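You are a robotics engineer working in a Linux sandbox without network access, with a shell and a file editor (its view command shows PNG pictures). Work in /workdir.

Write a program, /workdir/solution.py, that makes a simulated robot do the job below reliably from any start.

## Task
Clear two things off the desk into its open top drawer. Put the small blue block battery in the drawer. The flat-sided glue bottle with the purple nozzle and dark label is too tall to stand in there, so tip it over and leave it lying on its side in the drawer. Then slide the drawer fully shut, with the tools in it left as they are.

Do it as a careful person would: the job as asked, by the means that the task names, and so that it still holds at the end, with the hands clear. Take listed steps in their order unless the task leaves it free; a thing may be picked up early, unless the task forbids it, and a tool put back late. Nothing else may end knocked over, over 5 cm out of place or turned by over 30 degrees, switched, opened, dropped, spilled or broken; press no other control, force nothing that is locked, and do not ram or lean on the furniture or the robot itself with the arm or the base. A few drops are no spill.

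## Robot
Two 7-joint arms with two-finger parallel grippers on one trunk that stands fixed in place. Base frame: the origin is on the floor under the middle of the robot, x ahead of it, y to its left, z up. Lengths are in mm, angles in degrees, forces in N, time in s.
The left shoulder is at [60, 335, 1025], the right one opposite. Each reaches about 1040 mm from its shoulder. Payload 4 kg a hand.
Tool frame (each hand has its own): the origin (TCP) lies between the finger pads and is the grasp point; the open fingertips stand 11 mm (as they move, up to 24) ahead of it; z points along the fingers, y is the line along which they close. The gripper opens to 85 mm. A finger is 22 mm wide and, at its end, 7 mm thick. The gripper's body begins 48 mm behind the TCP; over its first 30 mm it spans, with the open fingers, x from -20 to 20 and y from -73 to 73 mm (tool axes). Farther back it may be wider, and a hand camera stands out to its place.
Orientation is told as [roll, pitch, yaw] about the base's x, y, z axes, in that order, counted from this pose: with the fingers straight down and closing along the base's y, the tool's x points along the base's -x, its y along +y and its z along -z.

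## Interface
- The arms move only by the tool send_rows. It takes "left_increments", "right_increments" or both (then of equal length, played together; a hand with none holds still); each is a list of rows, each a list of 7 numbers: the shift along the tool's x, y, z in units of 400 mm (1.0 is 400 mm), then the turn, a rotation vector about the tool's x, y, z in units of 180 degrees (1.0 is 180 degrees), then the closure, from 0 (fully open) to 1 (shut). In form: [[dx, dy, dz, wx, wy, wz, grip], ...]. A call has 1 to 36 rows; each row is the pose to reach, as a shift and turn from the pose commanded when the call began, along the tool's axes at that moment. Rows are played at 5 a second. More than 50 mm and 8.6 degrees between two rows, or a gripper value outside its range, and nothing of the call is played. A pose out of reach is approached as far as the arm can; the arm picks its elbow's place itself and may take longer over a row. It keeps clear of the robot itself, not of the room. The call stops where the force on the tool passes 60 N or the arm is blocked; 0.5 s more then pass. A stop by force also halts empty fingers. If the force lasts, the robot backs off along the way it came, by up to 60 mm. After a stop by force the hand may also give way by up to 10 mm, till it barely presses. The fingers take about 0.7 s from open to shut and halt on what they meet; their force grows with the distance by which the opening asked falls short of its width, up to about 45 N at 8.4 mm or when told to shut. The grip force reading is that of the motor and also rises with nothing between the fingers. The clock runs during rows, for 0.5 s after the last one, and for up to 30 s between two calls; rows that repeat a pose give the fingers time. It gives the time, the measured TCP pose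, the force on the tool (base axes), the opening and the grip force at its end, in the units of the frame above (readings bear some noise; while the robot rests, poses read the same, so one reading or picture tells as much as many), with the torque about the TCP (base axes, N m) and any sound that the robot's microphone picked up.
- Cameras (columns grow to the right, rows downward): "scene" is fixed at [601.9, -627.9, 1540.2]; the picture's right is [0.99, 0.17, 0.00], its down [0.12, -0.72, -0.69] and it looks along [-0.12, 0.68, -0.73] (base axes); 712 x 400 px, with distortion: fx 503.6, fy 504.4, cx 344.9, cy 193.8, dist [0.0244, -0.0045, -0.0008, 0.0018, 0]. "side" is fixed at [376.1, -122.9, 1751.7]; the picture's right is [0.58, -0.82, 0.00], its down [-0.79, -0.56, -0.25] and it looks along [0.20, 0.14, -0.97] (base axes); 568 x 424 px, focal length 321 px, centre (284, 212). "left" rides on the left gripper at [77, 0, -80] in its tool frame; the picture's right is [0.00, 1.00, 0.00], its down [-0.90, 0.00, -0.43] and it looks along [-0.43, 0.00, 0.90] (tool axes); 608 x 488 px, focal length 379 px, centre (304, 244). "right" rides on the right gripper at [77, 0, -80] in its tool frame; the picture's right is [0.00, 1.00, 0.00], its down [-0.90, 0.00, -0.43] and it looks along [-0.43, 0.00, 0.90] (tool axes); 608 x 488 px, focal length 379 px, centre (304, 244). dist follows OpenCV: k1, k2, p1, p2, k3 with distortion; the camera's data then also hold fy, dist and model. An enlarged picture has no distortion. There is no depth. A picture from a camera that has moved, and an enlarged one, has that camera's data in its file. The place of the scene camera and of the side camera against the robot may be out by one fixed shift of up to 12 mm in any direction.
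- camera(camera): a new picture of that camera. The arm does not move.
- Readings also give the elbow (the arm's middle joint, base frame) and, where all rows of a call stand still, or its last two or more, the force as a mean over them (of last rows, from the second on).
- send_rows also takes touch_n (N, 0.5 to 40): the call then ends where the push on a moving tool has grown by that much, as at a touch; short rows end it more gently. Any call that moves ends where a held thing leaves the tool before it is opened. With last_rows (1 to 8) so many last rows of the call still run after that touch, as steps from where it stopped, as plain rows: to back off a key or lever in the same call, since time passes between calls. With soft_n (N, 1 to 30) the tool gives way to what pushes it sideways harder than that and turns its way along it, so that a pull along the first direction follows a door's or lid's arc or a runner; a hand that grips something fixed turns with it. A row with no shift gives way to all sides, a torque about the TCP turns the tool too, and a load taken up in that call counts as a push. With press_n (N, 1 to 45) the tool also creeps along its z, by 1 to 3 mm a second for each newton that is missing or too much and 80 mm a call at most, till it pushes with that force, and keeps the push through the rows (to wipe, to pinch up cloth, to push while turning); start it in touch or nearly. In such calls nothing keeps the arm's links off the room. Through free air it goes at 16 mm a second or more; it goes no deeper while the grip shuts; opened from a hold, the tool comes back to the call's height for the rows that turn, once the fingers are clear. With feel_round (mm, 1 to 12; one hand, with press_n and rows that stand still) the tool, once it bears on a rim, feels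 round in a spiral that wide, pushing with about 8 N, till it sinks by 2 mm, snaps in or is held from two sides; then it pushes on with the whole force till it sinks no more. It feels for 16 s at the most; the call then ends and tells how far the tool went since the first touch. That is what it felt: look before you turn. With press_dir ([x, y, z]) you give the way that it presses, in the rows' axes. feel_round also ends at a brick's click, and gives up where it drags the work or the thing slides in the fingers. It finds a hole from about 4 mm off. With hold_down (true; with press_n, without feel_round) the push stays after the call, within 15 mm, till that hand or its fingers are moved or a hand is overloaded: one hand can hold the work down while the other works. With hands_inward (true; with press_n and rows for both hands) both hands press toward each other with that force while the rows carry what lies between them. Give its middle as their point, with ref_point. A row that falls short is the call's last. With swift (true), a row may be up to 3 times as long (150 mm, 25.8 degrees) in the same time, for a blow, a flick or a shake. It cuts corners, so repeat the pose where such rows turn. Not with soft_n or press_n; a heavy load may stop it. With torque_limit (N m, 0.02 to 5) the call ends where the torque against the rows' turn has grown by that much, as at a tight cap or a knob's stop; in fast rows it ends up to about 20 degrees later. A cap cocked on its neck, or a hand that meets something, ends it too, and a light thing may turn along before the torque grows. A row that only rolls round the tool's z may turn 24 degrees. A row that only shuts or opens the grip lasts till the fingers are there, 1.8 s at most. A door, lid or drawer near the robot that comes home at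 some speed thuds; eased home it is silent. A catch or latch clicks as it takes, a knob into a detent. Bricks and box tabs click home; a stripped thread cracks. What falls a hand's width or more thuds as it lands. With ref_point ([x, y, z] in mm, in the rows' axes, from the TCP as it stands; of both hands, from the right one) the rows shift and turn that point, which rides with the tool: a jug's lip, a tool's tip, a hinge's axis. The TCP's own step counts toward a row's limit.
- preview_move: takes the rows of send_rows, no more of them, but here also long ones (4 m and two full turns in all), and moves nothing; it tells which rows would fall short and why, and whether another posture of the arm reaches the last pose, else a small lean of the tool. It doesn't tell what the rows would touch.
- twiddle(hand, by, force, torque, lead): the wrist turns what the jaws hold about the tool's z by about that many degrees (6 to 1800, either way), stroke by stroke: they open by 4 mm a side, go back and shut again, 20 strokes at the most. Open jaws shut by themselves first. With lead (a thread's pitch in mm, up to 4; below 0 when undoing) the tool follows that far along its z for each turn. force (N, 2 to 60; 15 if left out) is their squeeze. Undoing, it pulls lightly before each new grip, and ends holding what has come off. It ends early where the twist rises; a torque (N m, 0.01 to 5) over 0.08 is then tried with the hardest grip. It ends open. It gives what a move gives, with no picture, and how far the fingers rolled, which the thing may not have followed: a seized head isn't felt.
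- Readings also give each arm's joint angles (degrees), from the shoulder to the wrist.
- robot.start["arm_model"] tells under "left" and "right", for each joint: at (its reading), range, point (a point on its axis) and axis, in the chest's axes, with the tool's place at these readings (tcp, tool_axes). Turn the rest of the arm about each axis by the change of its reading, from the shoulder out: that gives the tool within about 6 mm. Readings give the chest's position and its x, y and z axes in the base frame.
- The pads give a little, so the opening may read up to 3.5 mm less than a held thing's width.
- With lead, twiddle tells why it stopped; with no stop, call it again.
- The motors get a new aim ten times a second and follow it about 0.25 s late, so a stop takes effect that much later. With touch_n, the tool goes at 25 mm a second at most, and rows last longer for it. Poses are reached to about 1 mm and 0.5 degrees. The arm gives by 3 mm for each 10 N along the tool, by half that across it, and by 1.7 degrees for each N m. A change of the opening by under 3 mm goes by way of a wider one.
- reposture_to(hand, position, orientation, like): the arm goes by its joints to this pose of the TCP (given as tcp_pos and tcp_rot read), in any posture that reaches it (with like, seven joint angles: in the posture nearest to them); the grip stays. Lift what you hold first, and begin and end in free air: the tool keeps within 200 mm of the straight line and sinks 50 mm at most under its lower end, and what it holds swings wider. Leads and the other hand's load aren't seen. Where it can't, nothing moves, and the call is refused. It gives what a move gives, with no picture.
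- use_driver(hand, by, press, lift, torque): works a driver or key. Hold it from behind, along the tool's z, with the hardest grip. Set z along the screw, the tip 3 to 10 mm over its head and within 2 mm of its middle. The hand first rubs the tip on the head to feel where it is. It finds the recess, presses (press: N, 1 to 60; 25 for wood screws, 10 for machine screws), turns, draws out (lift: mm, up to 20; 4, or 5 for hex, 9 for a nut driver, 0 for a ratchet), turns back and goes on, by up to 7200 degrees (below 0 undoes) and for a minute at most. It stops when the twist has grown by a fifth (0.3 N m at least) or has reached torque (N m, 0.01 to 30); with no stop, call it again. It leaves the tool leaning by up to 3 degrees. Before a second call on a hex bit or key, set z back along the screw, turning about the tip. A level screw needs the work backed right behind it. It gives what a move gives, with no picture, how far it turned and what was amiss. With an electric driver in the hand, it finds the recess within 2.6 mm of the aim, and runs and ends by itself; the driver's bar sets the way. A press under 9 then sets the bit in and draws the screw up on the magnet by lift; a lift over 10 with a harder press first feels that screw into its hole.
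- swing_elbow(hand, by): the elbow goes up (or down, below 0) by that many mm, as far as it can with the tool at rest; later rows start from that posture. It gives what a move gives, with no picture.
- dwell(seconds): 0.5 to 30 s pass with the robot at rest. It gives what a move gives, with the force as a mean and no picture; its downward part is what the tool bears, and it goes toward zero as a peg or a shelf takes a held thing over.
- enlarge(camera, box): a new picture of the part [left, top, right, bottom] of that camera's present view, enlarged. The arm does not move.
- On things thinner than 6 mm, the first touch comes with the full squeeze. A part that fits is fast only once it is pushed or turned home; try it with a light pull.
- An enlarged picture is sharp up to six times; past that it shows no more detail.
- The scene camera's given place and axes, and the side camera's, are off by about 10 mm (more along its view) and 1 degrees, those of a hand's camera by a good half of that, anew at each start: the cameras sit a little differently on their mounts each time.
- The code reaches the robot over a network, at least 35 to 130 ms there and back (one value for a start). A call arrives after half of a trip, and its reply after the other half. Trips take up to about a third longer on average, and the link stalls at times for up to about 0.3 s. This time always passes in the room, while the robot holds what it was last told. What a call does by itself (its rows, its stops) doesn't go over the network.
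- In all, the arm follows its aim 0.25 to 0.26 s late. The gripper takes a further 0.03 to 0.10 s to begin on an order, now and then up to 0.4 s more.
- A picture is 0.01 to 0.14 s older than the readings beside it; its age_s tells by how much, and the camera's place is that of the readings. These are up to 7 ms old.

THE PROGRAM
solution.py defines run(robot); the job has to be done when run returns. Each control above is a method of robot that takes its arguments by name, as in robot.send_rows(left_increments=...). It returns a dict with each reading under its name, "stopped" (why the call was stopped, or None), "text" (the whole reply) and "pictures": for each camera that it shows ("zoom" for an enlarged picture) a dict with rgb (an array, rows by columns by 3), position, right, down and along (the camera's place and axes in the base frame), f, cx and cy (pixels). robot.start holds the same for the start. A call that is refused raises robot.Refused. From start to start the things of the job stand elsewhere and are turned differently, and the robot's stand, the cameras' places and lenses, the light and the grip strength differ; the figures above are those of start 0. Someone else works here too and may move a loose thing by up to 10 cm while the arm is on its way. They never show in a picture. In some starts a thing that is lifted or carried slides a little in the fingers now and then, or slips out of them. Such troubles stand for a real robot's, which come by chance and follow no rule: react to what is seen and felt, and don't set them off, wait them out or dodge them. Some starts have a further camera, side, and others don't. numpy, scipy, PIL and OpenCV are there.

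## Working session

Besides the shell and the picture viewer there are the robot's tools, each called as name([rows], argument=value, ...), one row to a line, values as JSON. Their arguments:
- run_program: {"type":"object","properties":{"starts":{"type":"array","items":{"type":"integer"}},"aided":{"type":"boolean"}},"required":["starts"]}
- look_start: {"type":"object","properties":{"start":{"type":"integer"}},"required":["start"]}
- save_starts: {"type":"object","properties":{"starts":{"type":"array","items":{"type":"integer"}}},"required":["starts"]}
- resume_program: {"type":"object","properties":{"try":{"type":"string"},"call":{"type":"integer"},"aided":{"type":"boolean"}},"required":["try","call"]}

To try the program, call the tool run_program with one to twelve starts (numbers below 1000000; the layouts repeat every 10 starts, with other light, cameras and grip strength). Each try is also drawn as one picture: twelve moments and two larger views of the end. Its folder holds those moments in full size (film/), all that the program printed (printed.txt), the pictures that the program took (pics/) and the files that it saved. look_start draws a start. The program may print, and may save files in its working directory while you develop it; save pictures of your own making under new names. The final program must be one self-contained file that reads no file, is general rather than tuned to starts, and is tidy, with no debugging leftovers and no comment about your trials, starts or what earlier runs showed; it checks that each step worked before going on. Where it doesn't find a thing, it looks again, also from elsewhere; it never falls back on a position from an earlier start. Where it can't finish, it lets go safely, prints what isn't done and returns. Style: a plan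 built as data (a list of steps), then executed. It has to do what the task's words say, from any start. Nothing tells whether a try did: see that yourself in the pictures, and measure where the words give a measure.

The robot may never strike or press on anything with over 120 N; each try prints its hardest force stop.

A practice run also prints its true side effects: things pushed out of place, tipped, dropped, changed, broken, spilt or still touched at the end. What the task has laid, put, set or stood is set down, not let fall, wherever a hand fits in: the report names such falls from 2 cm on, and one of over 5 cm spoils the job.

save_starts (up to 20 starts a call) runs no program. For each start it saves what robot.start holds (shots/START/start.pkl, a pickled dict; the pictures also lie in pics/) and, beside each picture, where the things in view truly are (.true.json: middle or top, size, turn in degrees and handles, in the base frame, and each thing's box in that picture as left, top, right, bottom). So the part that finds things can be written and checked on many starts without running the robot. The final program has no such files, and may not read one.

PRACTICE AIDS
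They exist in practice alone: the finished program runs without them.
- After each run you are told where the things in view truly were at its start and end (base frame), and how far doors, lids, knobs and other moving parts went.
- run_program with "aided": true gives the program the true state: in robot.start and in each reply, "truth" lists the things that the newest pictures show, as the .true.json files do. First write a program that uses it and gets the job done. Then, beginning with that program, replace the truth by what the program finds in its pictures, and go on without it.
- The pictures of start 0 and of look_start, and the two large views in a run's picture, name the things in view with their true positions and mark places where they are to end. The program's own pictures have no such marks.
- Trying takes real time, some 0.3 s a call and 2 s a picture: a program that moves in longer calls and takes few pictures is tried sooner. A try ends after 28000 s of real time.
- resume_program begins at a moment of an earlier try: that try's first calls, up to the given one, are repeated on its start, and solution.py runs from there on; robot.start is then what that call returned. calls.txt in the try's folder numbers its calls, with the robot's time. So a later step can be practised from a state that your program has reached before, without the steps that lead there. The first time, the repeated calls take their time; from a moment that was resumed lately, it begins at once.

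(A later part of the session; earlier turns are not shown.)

run_program(starts=[500,501,502,503,504,505])

```text
start 500: the program ran to its end; ended at 505 s after 195 calls; force stops 0; side effects: none; picture: runs/035_start500/film.png
truly, at the start (base frame, mm): block battery middle [701.0, 167.0, 774.0], turned -126.0 degrees; top desk drawer floor top [640.0, -170.0, 594.0], turned -90.0 degrees; glue bottle middle [861.0, 250.0, 837.0], turned 162.0 degrees; top desk drawer middle [643.0, -170.0, 621.0], slid to 300.0 (shut 0.0, open 380.0); tape measure middle [505.0, -280.0, 627.0], turned -82.0 degrees; insulating tape middle [515.0, -125.0, 603.0], turned -50.0 degrees; pliers middle [597.0, -181.0, 602.0], turned -86.0 degrees; microfibre cloth middle [842.0, -232.0, 753.0]; insulating tape middle [510.0, -50.0, 603.0], turned -90.0 degrees
truly, at the end (base frame, mm): block battery middle [836.0, -212.0, 618.0], turned 150.0 degrees; glue bottle middle [967.0, -97.0, 615.0], turned 12.0 degrees; top desk drawer middle [943.0, -170.0, 621.0], slid to -0.0 (shut 0.0, open 380.0)
truly, parts that move: top desk drawer slides from 0 (shut) to 380 (open) mm: 300 at the start, -0 to 370.9 on the way, -0 at the end; tester slider slides from 0 (shut) to 14 (open) mm: -0 at the start, -0 to -0 on the way, -0 at the end; connector lever seven turns from 0 (shut) to 16 (open) degrees: -0 at the start, -0 to -0 on the way, -0 at the end; connector lever five turns from 0 (shut) to 16 (open) degrees: -0 at the start, -0 to -0 on the way, -0 at the end; connector lever eight turns from 0 (shut) to 16 (open) degrees: -0 at the start, -0 to -0 on the way, -0 at the end; sprung jaw slides from 0 (shut) to 3 (open) mm: -0 at the start, -0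 to -0 on the way, -0 at the end
Done.

start 501: the program ran to its end; ended at 512 s after 206 calls; force stops 0; side effects: none; picture: runs/035_start501/film.png
truly, at the start (base frame, mm): block battery middle [864.0, 205.0, 774.0], turned -78.0 degrees; top desk drawer floor top [640.0, -120.0, 594.0], turned -90.0 degrees; glue bottle middle [784.0, 188.0, 837.0], turned 144.0 degrees; top desk drawer middle [643.0, -120.0, 621.0], slid to 300.0 (shut 0.0, open 380.0); tape measure middle [505.0, -230.0, 627.0], turned -82.0 degrees; microfibre cloth middle [842.0, -182.0, 753.0]; pliers middle [597.0, -132.0, 602.0], turned -86.0 degrees; insulating tape middle [515.0, -75.0, 603.0], turned -50.0 degrees
truly, at the end (base frame, mm): block battery middle [835.0, -164.0, 618.0], turned 150.0 degrees; glue bottle middle [970.0, -35.0, 615.0], turned -144.0 degrees; top desk drawer middle [943.0, -120.0, 621.0], slid to -0.0 (shut 0.0, open 380.0)
truly, parts that move: top desk drawer slides from 0 (shut) to 380 (open) mm: 300 at the start, -0 to 370.9 on the way, -0 at the end; tester slider slides from 0 (shut) to 14 (open) mm: -0 at the start, -0 to -0 on the way, -0 at the end; sprung jaw slides from 0 (shut) to 3 (open) mm: -0 at the start, -0 to -0 on the way, -0 at the end; middle desk drawer slides from 0 (shut) to 380 (open) mm: 0 at the start, 0 to 0 on the way, 0 at the end
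put the battery in the drawer: the battery seemed to have been moved
Done.

start 502: the program ran to its end; ended at 455 s after 178 calls; force stops 0; side effects: none; picture: runs/035_start502/film.png
truly, at the start (base frame, mm): block battery middle [896.0, 196.0, 774.0], turned -12.0 degrees; top desk drawer floor top [640.0, -120.0, 594.0], turned -90.0 degrees; glue bottle middle [875.0, 284.0, 837.0], turned 23.0 degrees; top desk drawer middle [643.0, -120.0, 621.0], slid to 300.0 (shut 0.0, open 380.0); tape measure middle [505.0, -230.0, 627.0], turned -82.0 degrees; microfibre cloth middle [842.0, -182.0, 753.0]; pliers middle [597.0, -132.0, 602.0], turned -86.0 degrees
truly, at the end (base frame, mm): block battery middle [896.0, 7.0, 618.0], turned 90.0 degrees; glue bottle middle [972.0, -51.0, 615.0], turned 12.0 degrees; top desk drawer middle [943.0, -120.0, 621.0], slid to -0.0 (shut 0.0, open 380.0)
truly, parts that move: top desk drawer slides from 0 (shut) to 380 (open) mm: 300 at the start, -0 to 369.8 on the way, -0 at the end; tester slider slides from 0 (shut) to 14 (open) mm: -0 at the start, -0 to -0 on the way, -0 at the end; sprung jaw slides from 0 (shut) to 3 (open) mm: -0 at the start, -0 to -0 on the way, -0 at the end; connector lever seven turns from 0 (shut) to 16 (open) degrees: -0 at the start, -0 to -0 on the way, -0 at the end; connector lever five turns from 0 (shut) to 16 (open) degrees: -0 at the start, -0 to -0 on the way, -0 at the end; connector lever eight turns from 0 (shut) to 16 (open) degrees: -0 at the start, -0 to -0 on the way, -0 at the end; connector lever six turns from 0 (shut) to 16 (open) degrees: -0 at the start, -0 to -0 on the way, -0 at the end; middle desk drawer slides from 0 (shut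) to 380 (open) mm: 0 at the start, 0 to 0 on the way, 0 at the end
Done.

start 503: the program ran to its end; ended at 455 s after 181 calls; force stops 0; side effects: none; picture: runs/035_start503/film.png
truly, at the start (base frame, mm): block battery middle [904.0, 222.0, 774.0], turned -88.0 degrees; top desk drawer floor top [640.0, -120.0, 594.0], turned -90.0 degrees; glue bottle middle [776.0, 130.0, 837.0], turned 137.0 degrees; top desk drawer middle [643.0, -120.0, 621.0], slid to 300.0 (shut 0.0, open 380.0); tape measure middle [505.0, -230.0, 627.0], turned -82.0 degrees; microfibre cloth middle [842.0, -182.0, 753.0]; pliers middle [597.0, -132.0, 602.0], turned -86.0 degrees; insulating tape middle [515.0, -75.0, 603.0], turned -50.0 degrees
truly, at the end (base frame, mm): block battery middle [907.0, -251.0, 618.0], turned -180.0 degrees; glue bottle middle [960.0, -29.0, 615.0], turned -132.0 degrees; top desk drawer middle [943.0, -120.0, 621.0], slid to -0.0 (shut 0.0, open 380.0)
truly, parts that move: top desk drawer slides from 0 (shut) to 380 (open) mm: 300 at the start, -0 to 369.7 on the way, -0 at the end; tester slider slides from 0 (shut) to 14 (open) mm: -0 at the start, -0 to -0 on the way, -0 at the end; sprung jaw slides from 0 (shut) to 3 (open) mm: -0 at the start, -0 to -0 on the way, -0 at the end; connector lever seven turns from 0 (shut) to 16 (open) degrees: -0 at the start, -0 to -0 on the way, -0 at the end; connector lever five turns from 0 (shut) to 16 (open) degrees: -0 at the start, -0 to -0 on the way, -0 at the end; connector lever eight turns from 0 (shut) to 16 (open) degrees: -0 at the start, -0 to -0 on the way, -0 at the end; connector lever six turns from 0 (shut) to 16 (open) degrees: -0 at the start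, -0 to -0 on the way, -0 at the end; middle desk drawer slides from 0 (shut) to 380 (open) mm: 0 at the start, 0 to 0 on the way, 0 at the end
Done.

start 504: the program ran to its end; ended at 638 s after 251 calls; force stops 0; side effects: none; picture: runs/035_start504/film.png
truly, at the start (base frame, mm): block battery middle [908.0, 327.0, 774.0], turned -161.0 degrees; top desk drawer floor top [640.0, -120.0, 594.0], turned -90.0 degrees; glue bottle middle [741.0, 415.0, 837.0], turned 134.0 degrees; top desk drawer middle [643.0, -120.0, 621.0], slid to 300.0 (shut 0.0, open 380.0); tape measure middle [505.0, -230.0, 627.0], turned -82.0 degrees; insulating tape middle [515.0, -75.0, 603.0], turned -50.0 degrees; pliers middle [597.0, -132.0, 602.0], turned -86.0 degrees; microfibre cloth middle [842.0, -182.0, 753.0]; insulating tape middle [510.0, 0.0, 603.0], turned -90.0 degrees; marker pen middle [700.0, -195.0, 603.0], turned -100.0 degrees
truly, at the end (base frame, mm): block battery middle [835.0, -162.0, 618.0], turned 60.0 degrees; glue bottle middle [998.0, -58.0, 615.0], turned 30.0 degrees; top desk drawer middle [943.0, -120.0, 621.0], slid to -0.0 (shut 0.0, open 380.0)
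truly, parts that move: top desk drawer slides from 0 (shut) to 380 (open) mm: 300 at the start, -0 to 369.7 on the way, -0 at the end; tester slider slides from 0 (shut) to 14 (open) mm: -0 at the start, -0 to -0 on the way, -0 at the end; sprung jaw slides from 0 (shut) to 3 (open) mm: -0 at the start, -0 to -0 on the way, -0 at the end; connector lever seven turns from 0 (shut) to 16 (open) degrees: -0 at the start, -0 to -0 on the way, -0 at the end; connector lever five turns from 0 (shut) to 16 (open) degrees: -0 at the start, -0 to -0 on the way, -0 at the end; middle desk drawer slides from 0 (shut) to 380 (open) mm: 0 at the start, 0 to 0 on the way, 0 at the end
carrying the glue bottle: the left hand was stopped on its way: stopped in row 21 (left hand): the held thing left the tool; the commanded pose is now the measured one
lay the glue bottle in the drawer: the glue bottle seemed to have been moved
carrying the glue bottle: the left hand was stopped on its way: stopped in row 5 (left hand): the held thing left the tool; the commanded pose is now the measured one
Done.

start 505: the program ran to its end; ended at 561 s after 232 calls; force stops 0; side effects: none; picture: runs/035_start505/film.png
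truly, at the start (base frame, mm): block battery middle [778.0, 143.0, 774.0], turned -95.0 degrees; top desk drawer floor top [590.0, -120.0, 594.0], turned -90.0 degrees; glue bottle middle [813.0, 291.0, 837.0], turned -4.0 degrees; top desk drawer middle [593.0, -120.0, 621.0], slid to 300.0 (shut 0.0, open 380.0); tape measure middle [455.0, -230.0, 627.0], turned -82.0 degrees; microfibre cloth middle [792.0, -182.0, 753.0]; pliers middle [547.0, -132.0, 602.0], turned -86.0 degrees; insulating tape middle [465.0, -75.0, 603.0], turned -50.0 degrees; marker pen middle [650.0, -195.0, 603.0], turned -100.0 degrees; insulating tape middle [460.0, 0.0, 603.0], turned -90.0 degrees
truly, at the end (base frame, mm): block battery middle [779.0, -152.0, 618.0], turned -180.0 degrees; glue bottle middle [933.0, -55.0, 615.0], turned -30.0 degrees; top desk drawer middle [893.0, -120.0, 621.0], slid to -0.0 (shut 0.0, open 380.0)
truly, parts that move: top desk drawer slides from 0 (shut) to 380 (open) mm: 300 at the start, -0 to 369.5 on the way, -0 at the end; tester slider slides from 0 (shut) to 14 (open) mm: -0 at the start, -0 to -0 on the way, -0 at the end; sprung jaw slides from 0 (shut) to 3 (open) mm: -0 at the start, -0 to -0 on the way, -0 at the end; connector lever seven turns from 0 (shut) to 16 (open) degrees: -0 at the start, -0 to -0 on the way, -0 at the end; connector lever five turns from 0 (shut) to 16 (open) degrees: -0 at the start, -0 to -0 on the way, -0 at the end; connector lever eight turns from 0 (shut) to 16 (open) degrees: -0 at the start, -0 to -0 on the way, -0 at the end; connector lever six turns from 0 (shut) to 16 (open) degrees: -0 at the start, -0 to -0 on the way, -0 at the end; middle desk drawer slides from 0 (shut) to 380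 (open) mm: 0 at the start, 0 to 0 on the way, 0 at the end
carrying the battery: the left hand was stopped on its way: stopped in row 16 (left hand): the held thing left the tool; the commanded pose is now the measured one
Done.
```

run_program(starts=[506,507,508,509,510,511])

```text
start 506: the program ran to its end; ended at 379 s after 142 calls; force stops 0; side effects: none; picture: runs/036_start506/film.png
truly, at the start (base frame, mm): block battery middle [635.0, 246.0, 774.0], turned -37.0 degrees; top desk drawer floor top [750.0, -56.0, 594.0], turned -45.0 degrees; glue bottle middle [730.0, 146.0, 837.0], turned -139.0 degrees; top desk drawer middle [752.0, -54.0, 621.0], slid to 300.0 (shut 0.0, open 380.0)
truly, at the end (base frame, mm): block battery middle [903.0, 54.0, 618.0], turned -75.0 degrees; glue bottle middle [916.0, 235.0, 615.0], turned 87.0 degrees; top desk drawer middle [964.0, 158.0, 621.0], slid to -0.0 (shut 0.0, open 380.0)
truly, parts that move: top desk drawer slides from 0 (shut) to 380 (open) mm: 300 at the start, -0 to 372 on the way, -0 at the end; tester slider slides from 0 (shut) to 14 (open) mm: -0 at the start, -0 to -0 on the way, -0 at the end; sprung jaw slides from 0 (shut) to 3 (open) mm: -0 at the start, -0 to -0 on the way, -0 at the end
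Done.

start 507: the program ran to its end; ended at 385 s after 142 calls; force stops 0; side effects: none; picture: runs/036_start507/film.png
truly, at the start (base frame, mm): block battery middle [481.0, 769.0, 774.0], turned 174.0 degrees; top desk drawer floor top [573.0, 333.0, 594.0], turned -45.0 degrees; glue bottle middle [519.0, 522.0, 837.0], turned 69.0 degrees; top desk drawer middle [575.0, 335.0, 621.0], slid to 300.0 (shut 0.0, open 380.0)
truly, at the end (base frame, mm): block battery middle [664.0, 589.0, 618.0], turned 135.0 degrees; glue bottle middle [773.0, 607.0, 615.0], turned 21.0 degrees; top desk drawer middle [787.0, 547.0, 621.0], slid to -0.0 (shut 0.0, open 380.0)
truly, parts that move: top desk drawer slides from 0 (shut) to 380 (open) mm: 300 at the start, -0 to 369.2 on the way, -0 at the end; tester slider slides from 0 (shut) to 14 (open) mm: -0 at the start, -0 to -0 on the way, -0 at the end; supply voltage dial turns from 0 (shut) to 150 (open) degrees: 0 at the start, 0 to 0 on the way, 0 at the end; middle desk drawer slides from 0 (shut) to 380 (open) mm: 0 at the start, 0 to 0 on the way, 0 at the end
Done.

start 508: the program ran to its end; ended at 374 s after 155 calls; force stops 0; side effects: none; picture: runs/036_start508/film.png
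truly, at the start (base frame, mm): block battery middle [718.0, 140.0, 774.0], turned 158.0 degrees; top desk drawer floor top [640.0, -70.0, 594.0], turned -90.0 degrees; glue bottle middle [799.0, 200.0, 837.0], turned -22.0 degrees; top desk drawer middle [643.0, -70.0, 621.0], slid to 300.0 (shut 0.0, open 380.0); tape measure middle [505.0, -180.0, 627.0], turned -82.0 degrees; microfibre cloth middle [842.0, -132.0, 753.0]; pliers middle [597.0, -82.0, 602.0], turned -86.0 degrees; insulating tape middle [515.0, -25.0, 603.0], turned -50.0 degrees; marker pen middle [700.0, -145.0, 603.0], turned -100.0 degrees; insulating tape middle [510.0, 50.0, 603.0], turned -90.0 degrees
truly, at the end (base frame, mm): block battery middle [885.0, 58.0, 618.0], turned -90.0 degrees; glue bottle middle [963.0, 20.0, 615.0], turned 42.0 degrees; top desk drawer middle [943.0, -70.0, 621.0], slid to -0.0 (shut 0.0, open 380.0)
truly, parts that move: top desk drawer slides from 0 (shut) to 380 (open) mm: 300 at the start, -0 to 371.1 on the way, -0 at the end; tester slider slides from 0 (shut) to 14 (open) mm: -0 at the start, -0 to -0 on the way, -0 at the end; sprung jaw slides from 0 (shut) to 3 (open) mm: -0 at the start, -0 to -0 on the way, -0 at the end; middle desk drawer slides from 0 (shut) to 380 (open) mm: 0 at the start, 0 to 0 on the way, 0 at the end
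Done.

start 509: the program ran to its end; ended at 401 s after 161 calls; force stops 0; side effects: none; picture: runs/036_start509/film.png
truly, at the start (base frame, mm): block battery middle [659.0, -56.0, 774.0], turned -172.0 degrees; top desk drawer floor top [590.0, -170.0, 594.0], turned -90.0 degrees; glue bottle middle [848.0, 195.0, 837.0], turned -64.0 degrees; top desk drawer middle [593.0, -170.0, 621.0], slid to 300.0 (shut 0.0, open 380.0); microfibre cloth middle [792.0, -232.0, 753.0]; tape measure middle [455.0, -280.0, 627.0], turned -82.0 degrees; marker pen middle [650.0, -245.0, 603.0], turned -100.0 degrees; pliers middle [547.0, -181.0, 602.0], turned -86.0 degrees; insulating tape middle [465.0, -125.0, 603.0], turned -50.0 degrees; pencil middle [710.0, -160.0, 598.0], turned -85.0 degrees; insulating tape middle [460.0, -50.0, 603.0], turned -90.0 degrees
truly, at the end (base frame, mm): block battery middle [784.0, -203.0, 618.0], turned -150.0 degrees; glue bottle middle [916.0, -96.0, 615.0], turned -168.0 degrees; top desk drawer middle [893.0, -170.0, 621.0], slid to -0.0 (shut 0.0, open 380.0)
truly, parts that move: top desk drawer slides from 0 (shut) to 380 (open) mm: 300 at the start, -0 to 368.4 on the way, -0 at the end; tester slider slides from 0 (shut) to 14 (open) mm: -0 at the start, -0 to -0 on the way, -0 at the end; middle desk drawer slides from 0 (shut) to 380 (open) mm: 0 at the start, 0 to 0 on the way, 0 at the end; sprung jaw slides from 0 (shut) to 3 (open) mm: -0 at the start, -0 to -0 on the way, -0 at the end; connector lever seven turns from 0 (shut) to 16 (open) degrees: -0 at the start, -0 to -0 on the way, -0 at the end
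Done.

start 510: the program ran to its end; ended at 475 s after 187 calls; force stops 0; side effects: none; picture: runs/036_start510/film.png
truly, at the start (base frame, mm): block battery middle [701.0, 167.0, 774.0], turned -126.0 degrees; top desk drawer floor top [640.0, -170.0, 594.0], turned -90.0 degrees; glue bottle middle [861.0, 250.0, 837.0], turned 162.0 degrees; top desk drawer middle [643.0, -170.0, 621.0], slid to 300.0 (shut 0.0, open 380.0); tape measure middle [505.0, -280.0, 627.0], turned -82.0 degrees; microfibre cloth middle [842.0, -232.0, 753.0]; pliers middle [597.0, -181.0, 602.0], turned -86.0 degrees; insulating tape middle [515.0, -125.0, 603.0], turned -50.0 degrees
truly, at the end (base frame, mm): block battery middle [886.0, -50.0, 618.0], turned -89.0 degrees; glue bottle middle [967.0, -100.0, 615.0], turned 12.0 degrees; top desk drawer middle [943.0, -170.0, 621.0], slid to -0.0 (shut 0.0, open 380.0)
truly, parts that move: top desk drawer slides from 0 (shut) to 380 (open) mm: 300 at the start, -0 to 371 on the way, -0 at the end; tester slider slides from 0 (shut) to 14 (open) mm: -0 at the start, -0 to -0 on the way, -0 at the end; connector lever seven turns from 0 (shut) to 16 (open) degrees: -0 at the start, -0 to -0 on the way, -0 at the end; connector lever five turns from 0 (shut) to 16 (open) degrees: -0 at the start, -0 to -0 on the way, -0 at the end; connector lever eight turns from 0 (shut) to 16 (open) degrees: -0 at the start, -0 to -0 on the way, -0 at the end; connector lever six turns from 0 (shut) to 16 (open) degrees: -0 at the start, -0 to -0 on the way, -0 at the end; sprung jaw slides from 0 (shut) to 3 (open) mm: -0 at the start, -0 to -0 on the way, -0 at the end; middle desk drawer slides from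 0 (shut) to 380 (open) mm: 0 at the start, 0 to 0 on the way, 0 at the end
Done.

start 511: the program ran to its end; ended at 529 s after 201 calls; force stops 0; side effects: none; picture: runs/036_start511/film.png
truly, at the start (base frame, mm): block battery middle [864.0, 205.0, 774.0], turned -78.0 degrees; top desk drawer floor top [640.0, -120.0, 594.0], turned -90.0 degrees; glue bottle middle [784.0, 188.0, 837.0], turned 144.0 degrees; top desk drawer middle [643.0, -120.0, 621.0], slid to 300.0 (shut 0.0, open 380.0); tape measure middle [505.0, -230.0, 627.0], turned -82.0 degrees; microfibre cloth middle [842.0, -182.0, 753.0]; pliers middle [597.0, -132.0, 602.0], turned -86.0 degrees; insulating tape middle [515.0, -75.0, 603.0], turned -50.0 degrees; insulating tape middle [510.0, 0.0, 603.0], turned -90.0 degrees
truly, at the end (base frame, mm): block battery middle [836.0, -162.0, 618.0], turned 150.0 degrees; glue bottle middle [967.0, -49.0, 615.0], turned 12.0 degrees; top desk drawer middle [943.0, -120.0, 621.0], slid to -0.0 (shut 0.0, open 380.0)
truly, parts that move: top desk drawer slides from 0 (shut) to 380 (open) mm: 300 at the start, -0 to 369.9 on the way, -0 at the end; tester slider slides from 0 (shut) to 14 (open) mm: -0 at the start, -0 to -0 on the way, -0 at the end; sprung jaw slides from 0 (shut) to 3 (open) mm: -0 at the start, -0 to -0 on the way, -0 at the end; connector lever seven turns from 0 (shut) to 16 (open) degrees: -0 at the start, -0 to -0 on the way, -0 at the end; connector lever five turns from 0 (shut) to 16 (open) degrees: -0 at the start, -0 to -0 on the way, -0 at the end; connector lever eight turns from 0 (shut) to 16 (open) degrees: -0 at the start, -0 to -0 on the way, -0 at the end; connector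 lever six turns from 0 (shut) to 16 (open) degrees: -0 at the start, -0 to -0 on the way, -0 at the end; middle desk drawer slides from 0 (shut) to 380 (open) mm: 0 at the start, 0 to 0 on the way, 0 at the end
put the battery in the drawer: the battery seemed to have been moved
Done.
```

View /workdir/runs/035_start504/film.png

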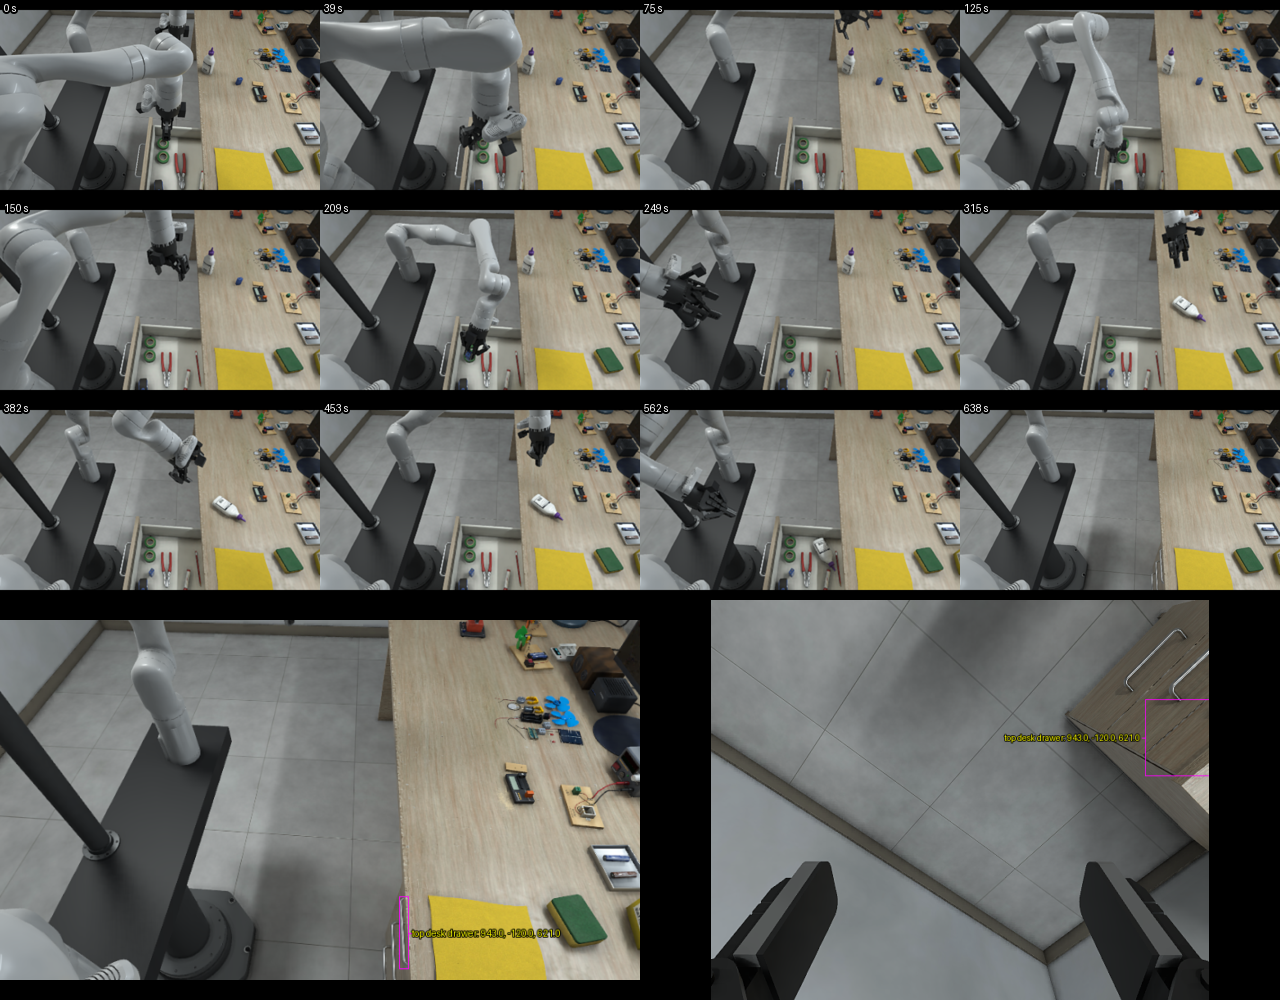

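View /workdir/runs/035_start505/film.png

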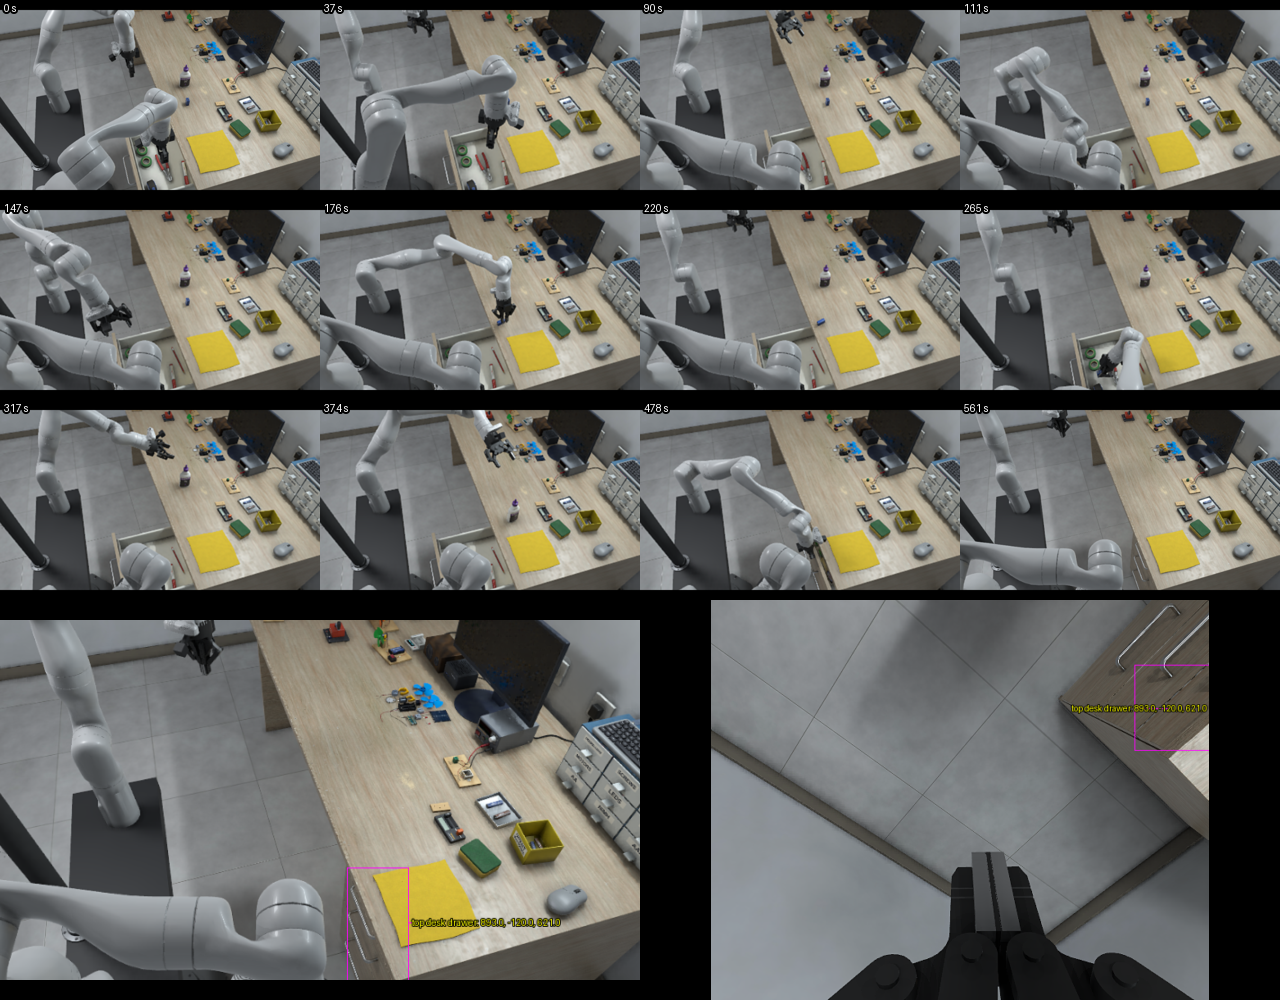

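run_program(starts=[612,613,614,615,616,617])

```text
start 612: the program ran to its end; ended at 433 s after 176 calls; force stops 0; side effects: none; picture: runs/037_start612/film.png
truly, at the start (base frame, mm): block battery middle [896.0, 196.0, 774.0], turned -12.0 degrees; top desk drawer floor top [640.0, -120.0, 594.0], turned -90.0 degrees; glue bottle middle [875.0, 284.0, 837.0], turned 23.0 degrees; top desk drawer middle [643.0, -120.0, 621.0], slid to 300.0 (shut 0.0, open 380.0); tape measure middle [505.0, -230.0, 627.0], turned -82.0 degrees; microfibre cloth middle [842.0, -182.0, 753.0]; pliers middle [597.0, -131.0, 602.0], turned -86.0 degrees; insulating tape middle [515.0, -75.0, 603.0], turned -50.0 degrees
truly, at the end (base frame, mm): block battery middle [894.0, 9.0, 618.0], turned 90.0 degrees; glue bottle middle [980.0, -55.0, 615.0], turned -25.0 degrees; top desk drawer middle [943.0, -120.0, 621.0], slid to -0.0 (shut 0.0, open 380.0)
truly, parts that move: top desk drawer slides from 0 (shut) to 380 (open) mm: 300 at the start, -0 to 369.9 on the way, -0 at the end; tester slider slides from 0 (shut) to 14 (open) mm: -0 at the start, -0 to -0 on the way, -0 at the end; sprung jaw slides from 0 (shut) to 3 (open) mm: -0 at the start, -0 to -0 on the way, -0 at the end; connector lever seven turns from 0 (shut) to 16 (open) degrees: -0 at the start, -0 to -0 on the way, -0 at the end; connector lever five turns from 0 (shut) to 16 (open) degrees: -0 at the start, -0 to -0 on the way, -0 at the end; connector lever eight turns from 0 (shut) to 16 (open) degrees: -0 at the start, -0 to -0 on the way, -0 at the end; middle desk drawer slides from 0 (shut) to 380 (open) mm: 0 at the start, 0 to 0 on the way, 0 at the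 end
Done.

start 613: the program ran to its end; ended at 455 s after 178 calls; force stops 0; side effects: none; picture: runs/037_start613/film.png
truly, at the start (base frame, mm): block battery middle [904.0, 222.0, 774.0], turned -88.0 degrees; top desk drawer floor top [640.0, -120.0, 594.0], turned -90.0 degrees; glue bottle middle [776.0, 130.0, 837.0], turned 137.0 degrees; top desk drawer middle [643.0, -120.0, 621.0], slid to 300.0 (shut 0.0, open 380.0); tape measure middle [505.0, -230.0, 627.0], turned -82.0 degrees; microfibre cloth middle [842.0, -182.0, 753.0]; pliers middle [597.0, -131.0, 602.0], turned -86.0 degrees; marker pen middle [700.0, -195.0, 603.0], turned -100.0 degrees; insulating tape middle [515.0, -75.0, 603.0], turned -50.0 degrees
truly, at the end (base frame, mm): block battery middle [836.0, -162.0, 618.0], turned 149.0 degrees; glue bottle middle [969.0, -50.0, 615.0], turned -174.0 degrees; top desk drawer middle [943.0, -120.0, 621.0], slid to -0.0 (shut 0.0, open 380.0)
truly, parts that move: top desk drawer slides from 0 (shut) to 380 (open) mm: 300 at the start, -0 to 370.7 on the way, -0 at the end; tester slider slides from 0 (shut) to 14 (open) mm: -0 at the start, -0 to -0 on the way, -0 at the end; sprung jaw slides from 0 (shut) to 3 (open) mm: -0 at the start, -0 to -0 on the way, -0 at the end; connector lever eight turns from 0 (shut) to 16 (open) degrees: -0 at the start, -0 to -0 on the way, -0 at the end; connector lever seven turns from 0 (shut) to 16 (open) degrees: -0 at the start, -0 to -0 on the way, -0 at the end; connector lever five turns from 0 (shut) to 16 (open) degrees: -0 at the start, -0 to -0 on the way, -0 at the end; middle desk drawer slides from 0 (shut) to 380 (open) mm: 0 at the start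, 0 to 0 on the way, 0 at the end
Done.

start 614: the program ran to its end; ended at 423 s after 152 calls; force stops 0; side effects: none; picture: runs/037_start614/film.png
truly, at the start (base frame, mm): block battery middle [908.0, 327.0, 774.0], turned -161.0 degrees; top desk drawer floor top [640.0, -120.0, 594.0], turned -90.0 degrees; glue bottle middle [741.0, 415.0, 837.0], turned 134.0 degrees; top desk drawer middle [643.0, -120.0, 621.0], slid to 300.0 (shut 0.0, open 380.0); tape measure middle [505.0, -230.0, 627.0], turned -82.0 degrees; insulating tape middle [515.0, -75.0, 603.0], turned -50.0 degrees; pliers middle [597.0, -132.0, 602.0], turned -86.0 degrees; microfibre cloth middle [842.0, -182.0, 753.0]; insulating tape middle [510.0, 0.0, 603.0], turned -90.0 degrees; marker pen middle [700.0, -195.0, 603.0], turned -100.0 degrees
truly, at the end (base frame, mm): block battery middle [936.0, -251.0, 618.0], turned 120.0 degrees; glue bottle middle [968.0, -48.0, 615.0], turned 6.0 degrees; top desk drawer middle [943.0, -120.0, 621.0], slid to -0.0 (shut 0.0, open 380.0)
truly, parts that move: top desk drawer slides from 0 (shut) to 380 (open) mm: 300 at the start, -0 to 368.3 on the way, -0 at the end; tester slider slides from 0 (shut) to 14 (open) mm: -0 at the start, -0 to -0 on the way, -0 at the end; sprung jaw slides from 0 (shut) to 3 (open) mm: -0 at the start, -0 to -0 on the way, -0 at the end; connector lever seven turns from 0 (shut) to 16 (open) degrees: -0 at the start, -0 to -0 on the way, -0 at the end; connector lever five turns from 0 (shut) to 16 (open) degrees: -0 at the start, -0 to -0 on the way, -0 at the end; connector lever eight turns from 0 (shut) to 16 (open) degrees: -0 at the start, -0 to -0 on the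 way, -0 at the end; middle desk drawer slides from 0 (shut) to 380 (open) mm: 0 at the start, 0 to 0 on the way, 0 at the end
Done.

start 615: the program ran to its end; ended at 457 s after 182 calls; force stops 0; side effects: none; picture: runs/037_start615/film.png
truly, at the start (base frame, mm): block battery middle [778.0, 143.0, 774.0], turned -95.0 degrees; top desk drawer floor top [590.0, -120.0, 594.0], turned -90.0 degrees; glue bottle middle [813.0, 291.0, 837.0], turned -4.0 degrees; top desk drawer middle [593.0, -120.0, 621.0], slid to 300.0 (shut 0.0, open 380.0); insulating tape middle [460.0, 0.0, 603.0], turned -90.0 degrees
truly, at the end (base frame, mm): block battery middle [785.0, -163.0, 618.0], turned 120.0 degrees; glue bottle middle [916.0, -39.0, 615.0], turned 42.0 degrees; top desk drawer middle [893.0, -120.0, 621.0], slid to -0.0 (shut 0.0, open 380.0)
truly, parts that move: top desk drawer slides from 0 (shut) to 380 (open) mm: 300 at the start, -0 to 371.3 on the way, -0 at the end; tester slider slides from 0 (shut) to 14 (open) mm: -0 at the start, -0 to -0 on the way, -0 at the end; sprung jaw slides from 0 (shut) to 3 (open) mm: -0 at the start, -0 to -0 on the way, -0 at the end; connector lever seven turns from 0 (shut) to 16 (open) degrees: -0 at the start, -0 to -0 on the way, -0 at the end; connector lever five turns from 0 (shut) to 16 (open) degrees: -0 at the start, -0 to -0 on the way, -0 at the end; connector lever eight turns from 0 (shut) to 16 (open) degrees: -0 at the start, -0 to -0 on the way, -0 at the end; connector lever six turns from 0 (shut) to 16 (open) degrees: -0 at the start, -0 to -0 on the way, -0 at the end; connector lever three turns from 0 (shut) to 16 (open) degrees: -0 at the start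, -0 to -0 on the way, -0 at the end
Done.

start 616: the program ran to its end; ended at 413 s after 144 calls; force stops 0; side effects: none; picture: runs/037_start616/film.png
truly, at the start (base frame, mm): block battery middle [635.0, 246.0, 774.0], turned -37.0 degrees; top desk drawer floor top [750.0, -56.0, 594.0], turned -45.0 degrees; glue bottle middle [730.0, 146.0, 837.0], turned -139.0 degrees; top desk drawer middle [752.0, -54.0, 621.0], slid to 300.0 (shut 0.0, open 380.0); battery tester middle [779.0, 431.0, 764.0], turned -42.0 degrees; tester slider middle [809.0, 417.0, 773.0], slid to -0.0 (shut 0.0, open 14.0); drilled plywood offcut middle [730.0, 493.0, 754.0], turned 37.0 degrees; insulating tape middle [573.0, -63.0, 603.0], turned -45.0 degrees; insulating tape middle [629.0, -113.0, 603.0], turned -5.0 degrees
truly, at the end (base frame, mm): block battery middle [903.0, 52.0, 618.0], turned -75.0 degrees; glue bottle middle [924.0, 236.0, 615.0], turned 81.0 degrees; top desk drawer middle [964.0, 158.0, 621.0], slid to -0.0 (shut 0.0, open 380.0); red holder lead middle [558.0, 681.0, 751.0]
truly, parts that move: top desk drawer slides from 0 (shut) to 380 (open) mm: 300 at the start, -0 to 371.4 on the way, -0 at the end; tester slider slides from 0 (shut) to 14 (open) mm: -0 at the start, -0 to -0 on the way, -0 at the end; sprung jaw slides from 0 (shut) to 3 (open) mm: -0 at the start, -0 to -0 on the way, -0 at the end; middle desk drawer slides from 0 (shut) to 380 (open) mm: 0 at the start, 0 to 0 on the way, 0 at the end
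Done.

start 617: the program ran to its end; ended at 453 s after 178 calls; force stops 0; side effects: none; picture: runs/037_start617/film.png
truly, at the start (base frame, mm): block battery middle [481.0, 769.0, 774.0], turned 174.0 degrees; top desk drawer floor top [573.0, 333.0, 594.0], turned -45.0 degrees; glue bottle middle [519.0, 522.0, 837.0], turned 69.0 degrees; top desk drawer middle [575.0, 335.0, 621.0], slid to 300.0 (shut 0.0, open 380.0)
truly, at the end (base frame, mm): block battery middle [750.0, 429.0, 603.0], turned 170.0 degrees; glue bottle middle [770.0, 607.0, 615.0], turned 26.0 degrees; top desk drawer middle [787.0, 547.0, 621.0], slid to -0.0 (shut 0.0, open 380.0)
truly, parts that move: top desk drawer slides from 0 (shut) to 380 (open) mm: 300 at the start, -0 to 368.8 on the way, -0 at the end; tester slider slides from 0 (shut) to 14 (open) mm: -0 at the start, -0 to -0 on the way, -0 at the end; sprung jaw slides from 0 (shut) to 3 (open) mm: -0 at the start, -0 to -0 on the way, -0 at the end; middle desk drawer slides from 0 (shut) to 380 (open) mm: 0 at the start, 0 to 0 on the way, 0 at the end
carrying the battery: the left hand was stopped on its way: stopped in row 13 (left hand): the held thing left the tool; the commanded pose is now the measured one
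Done.
```

View /workdir/runs/037_start617/film.png

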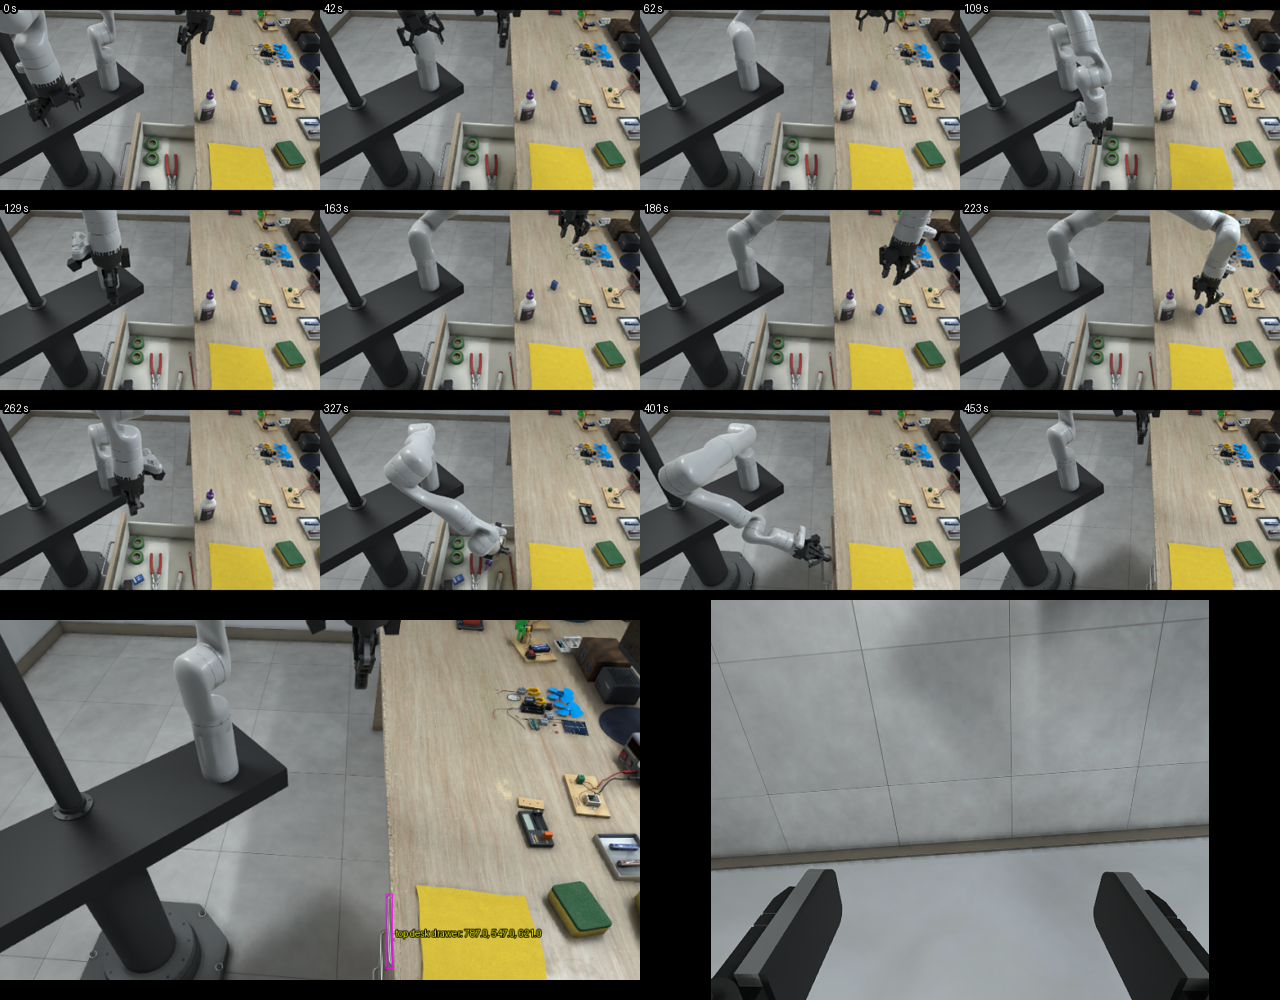

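run_program(starts=[618,619])

```text
start 618: the program ran to its end; ended at 539 s after 224 calls; force stops 0; side effects: none; picture: runs/038_start618/film.png
truly, at the start (base frame, mm): block battery middle [718.0, 140.0, 774.0], turned 158.0 degrees; top desk drawer floor top [640.0, -70.0, 594.0], turned -90.0 degrees; glue bottle middle [799.0, 200.0, 837.0], turned -22.0 degrees; top desk drawer middle [643.0, -70.0, 621.0], slid to 300.0 (shut 0.0, open 380.0)
truly, at the end (base frame, mm): block battery middle [836.0, -103.0, 618.0], turned 60.0 degrees; glue bottle middle [976.0, 4.0, 615.0], turned 180.0 degrees; top desk drawer middle [943.0, -70.0, 621.0], slid to -0.0 (shut 0.0, open 380.0)
truly, parts that move: top desk drawer slides from 0 (shut) to 380 (open) mm: 300 at the start, -0 to 368.7 on the way, -0 at the end; tester slider slides from 0 (shut) to 14 (open) mm: -0 at the start, -0 to -0 on the way, -0 at the end; sprung jaw slides from 0 (shut) to 3 (open) mm: -0 at the start, -0 to -0 on the way, -0 at the end; middle desk drawer slides from 0 (shut) to 380 (open) mm: 0 at the start, 0 to 0 on the way, 0 at the end
carrying the glue bottle: the right hand was stopped on its way: stopped in row 16 (right hand): the held thing left the tool; the commanded pose is now the measured one
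lay the glue bottle in the drawer: the glue bottle seemed to have been moved
Done.

start 619: the program ran to its end; ended at 401 s after 160 calls; force stops 0; side effects: none; picture: runs/038_start619/film.png
truly, at the start (base frame, mm): block battery middle [659.0, -56.0, 774.0], turned -173.0 degrees; top desk drawer floor top [590.0, -170.0, 594.0], turned -90.0 degrees; glue bottle middle [848.0, 195.0, 837.0], turned -64.0 degrees; top desk drawer middle [593.0, -170.0, 621.0], slid to 300.0 (shut 0.0, open 380.0); microfibre cloth middle [792.0, -232.0, 753.0]; tape measure middle [455.0, -280.0, 627.0], turned -82.0 degrees; pliers middle [547.0, -182.0, 602.0], turned -86.0 degrees; insulating tape middle [465.0, -125.0, 603.0], turned -50.0 degrees; marker pen middle [650.0, -245.0, 603.0], turned -100.0 degrees
truly, at the end (base frame, mm): block battery middle [793.0, -221.0, 618.0], turned -150.0 degrees; glue bottle middle [909.0, -81.0, 615.0], turned 48.0 degrees; top desk drawer middle [893.0, -170.0, 621.0], slid to -0.0 (shut 0.0, open 380.0)
truly, parts that move: top desk drawer slides from 0 (shut) to 380 (open) mm: 300 at the start, -0 to 368 on the way, -0 at the end; tester slider slides from 0 (shut) to 14 (open) mm: -0 at the start, -0 to -0 on the way, -0 at the end; sprung jaw slides from 0 (shut) to 3 (open) mm: -0 at the start, -0 to -0 on the way, -0 at the end; connector lever seven turns from 0 (shut) to 16 (open) degrees: -0 at the start, -0 to -0 on the way, -0 at the end; middle desk drawer slides from 0 (shut) to 380 (open) mm: 0 at the start, 0 to 0 on the way, 0 at the end
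Done.
```

View /workdir/runs/038_start618/film.png

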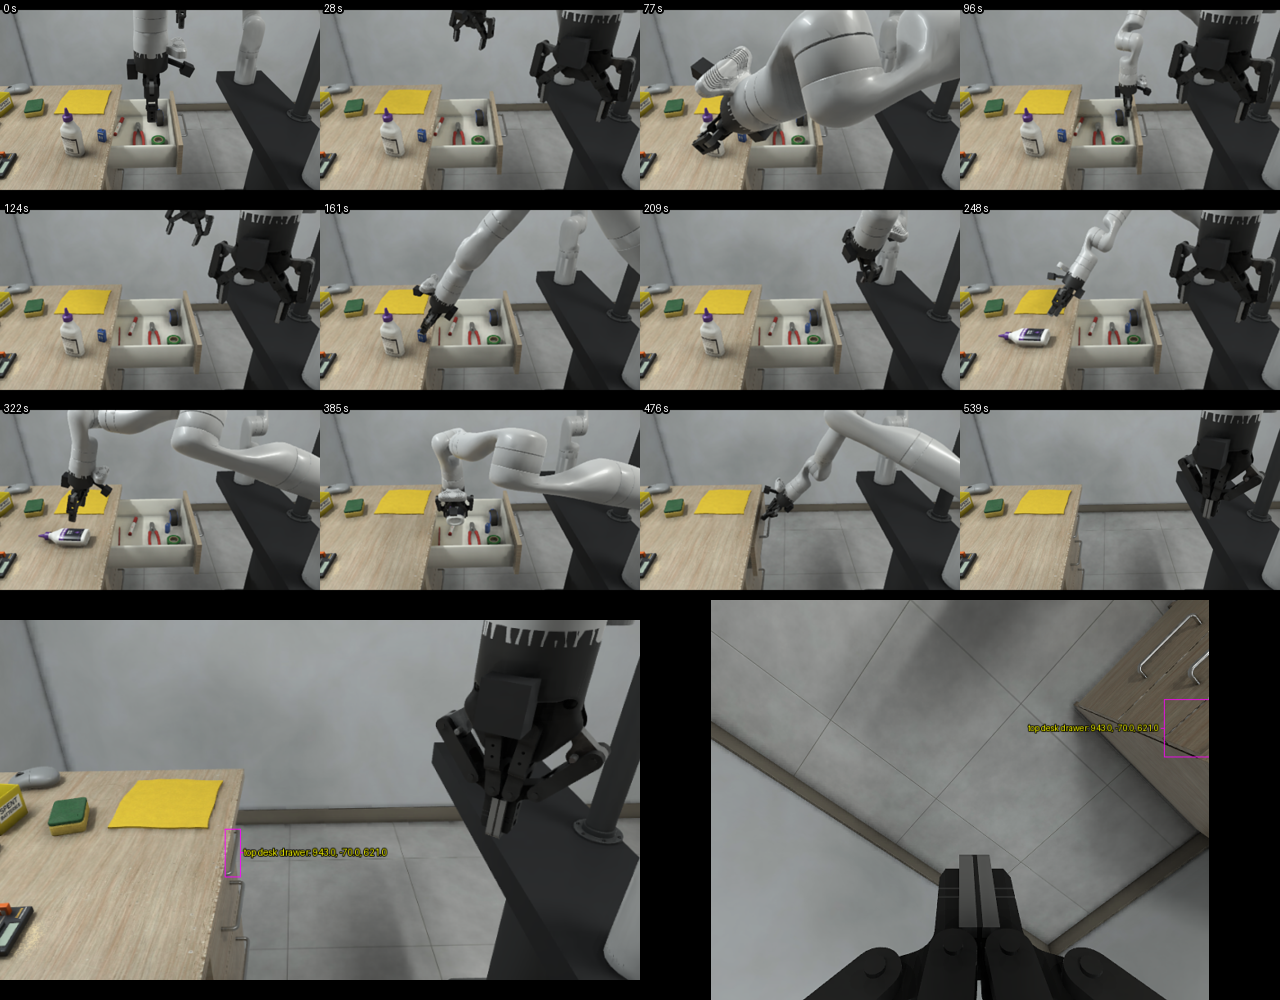

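```bash
cd /workdir; md5sum solution.py final_v6.py runs/038_start619/solution.py runs/035_start500/solution.py; grep -H -v "^Done" runs/03[5-8]_*/printed.txt | cut -c1-150
```

```text
3f4a408109b9185a62da72051504f1cb  solution.py
3f4a408109b9185a62da72051504f1cb  final_v6.py
3f4a408109b9185a62da72051504f1cb  runs/038_start619/solution.py
3f4a408109b9185a62da72051504f1cb  runs/035_start500/solution.py
runs/035_start501/printed.txt:put the battery in the drawer: the battery seemed to have been moved
runs/035_start504/printed.txt:carrying the glue bottle: the left hand was stopped on its way: stopped in row 21 (left hand): the held thing left the t
runs/035_start504/printed.txt:lay the glue bottle in the drawer: the glue bottle seemed to have been moved
runs/035_start504/printed.txt:carrying the glue bottle: the left hand was stopped on its way: stopped in row 5 (left hand): the held thing left the to
runs/035_start505/printed.txt:carrying the battery: the left hand was stopped on its way: stopped in row 16 (left hand): the held thing left the tool;
runs/036_start511/printed.txt:put the battery in the drawer: the battery seemed to have been moved
runs/037_start617/printed.txt:carrying the battery: the left hand was stopped on its way: stopped in row 13 (left hand): the held thing left the tool;
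runs/038_start618/printed.txt:carrying the glue bottle: the right hand was stopped on its way: stopped in row 16 (right hand): the held thing left the
runs/038_start618/printed.txt:lay the glue bottle in the drawer: the glue bottle seemed to have been moved
```

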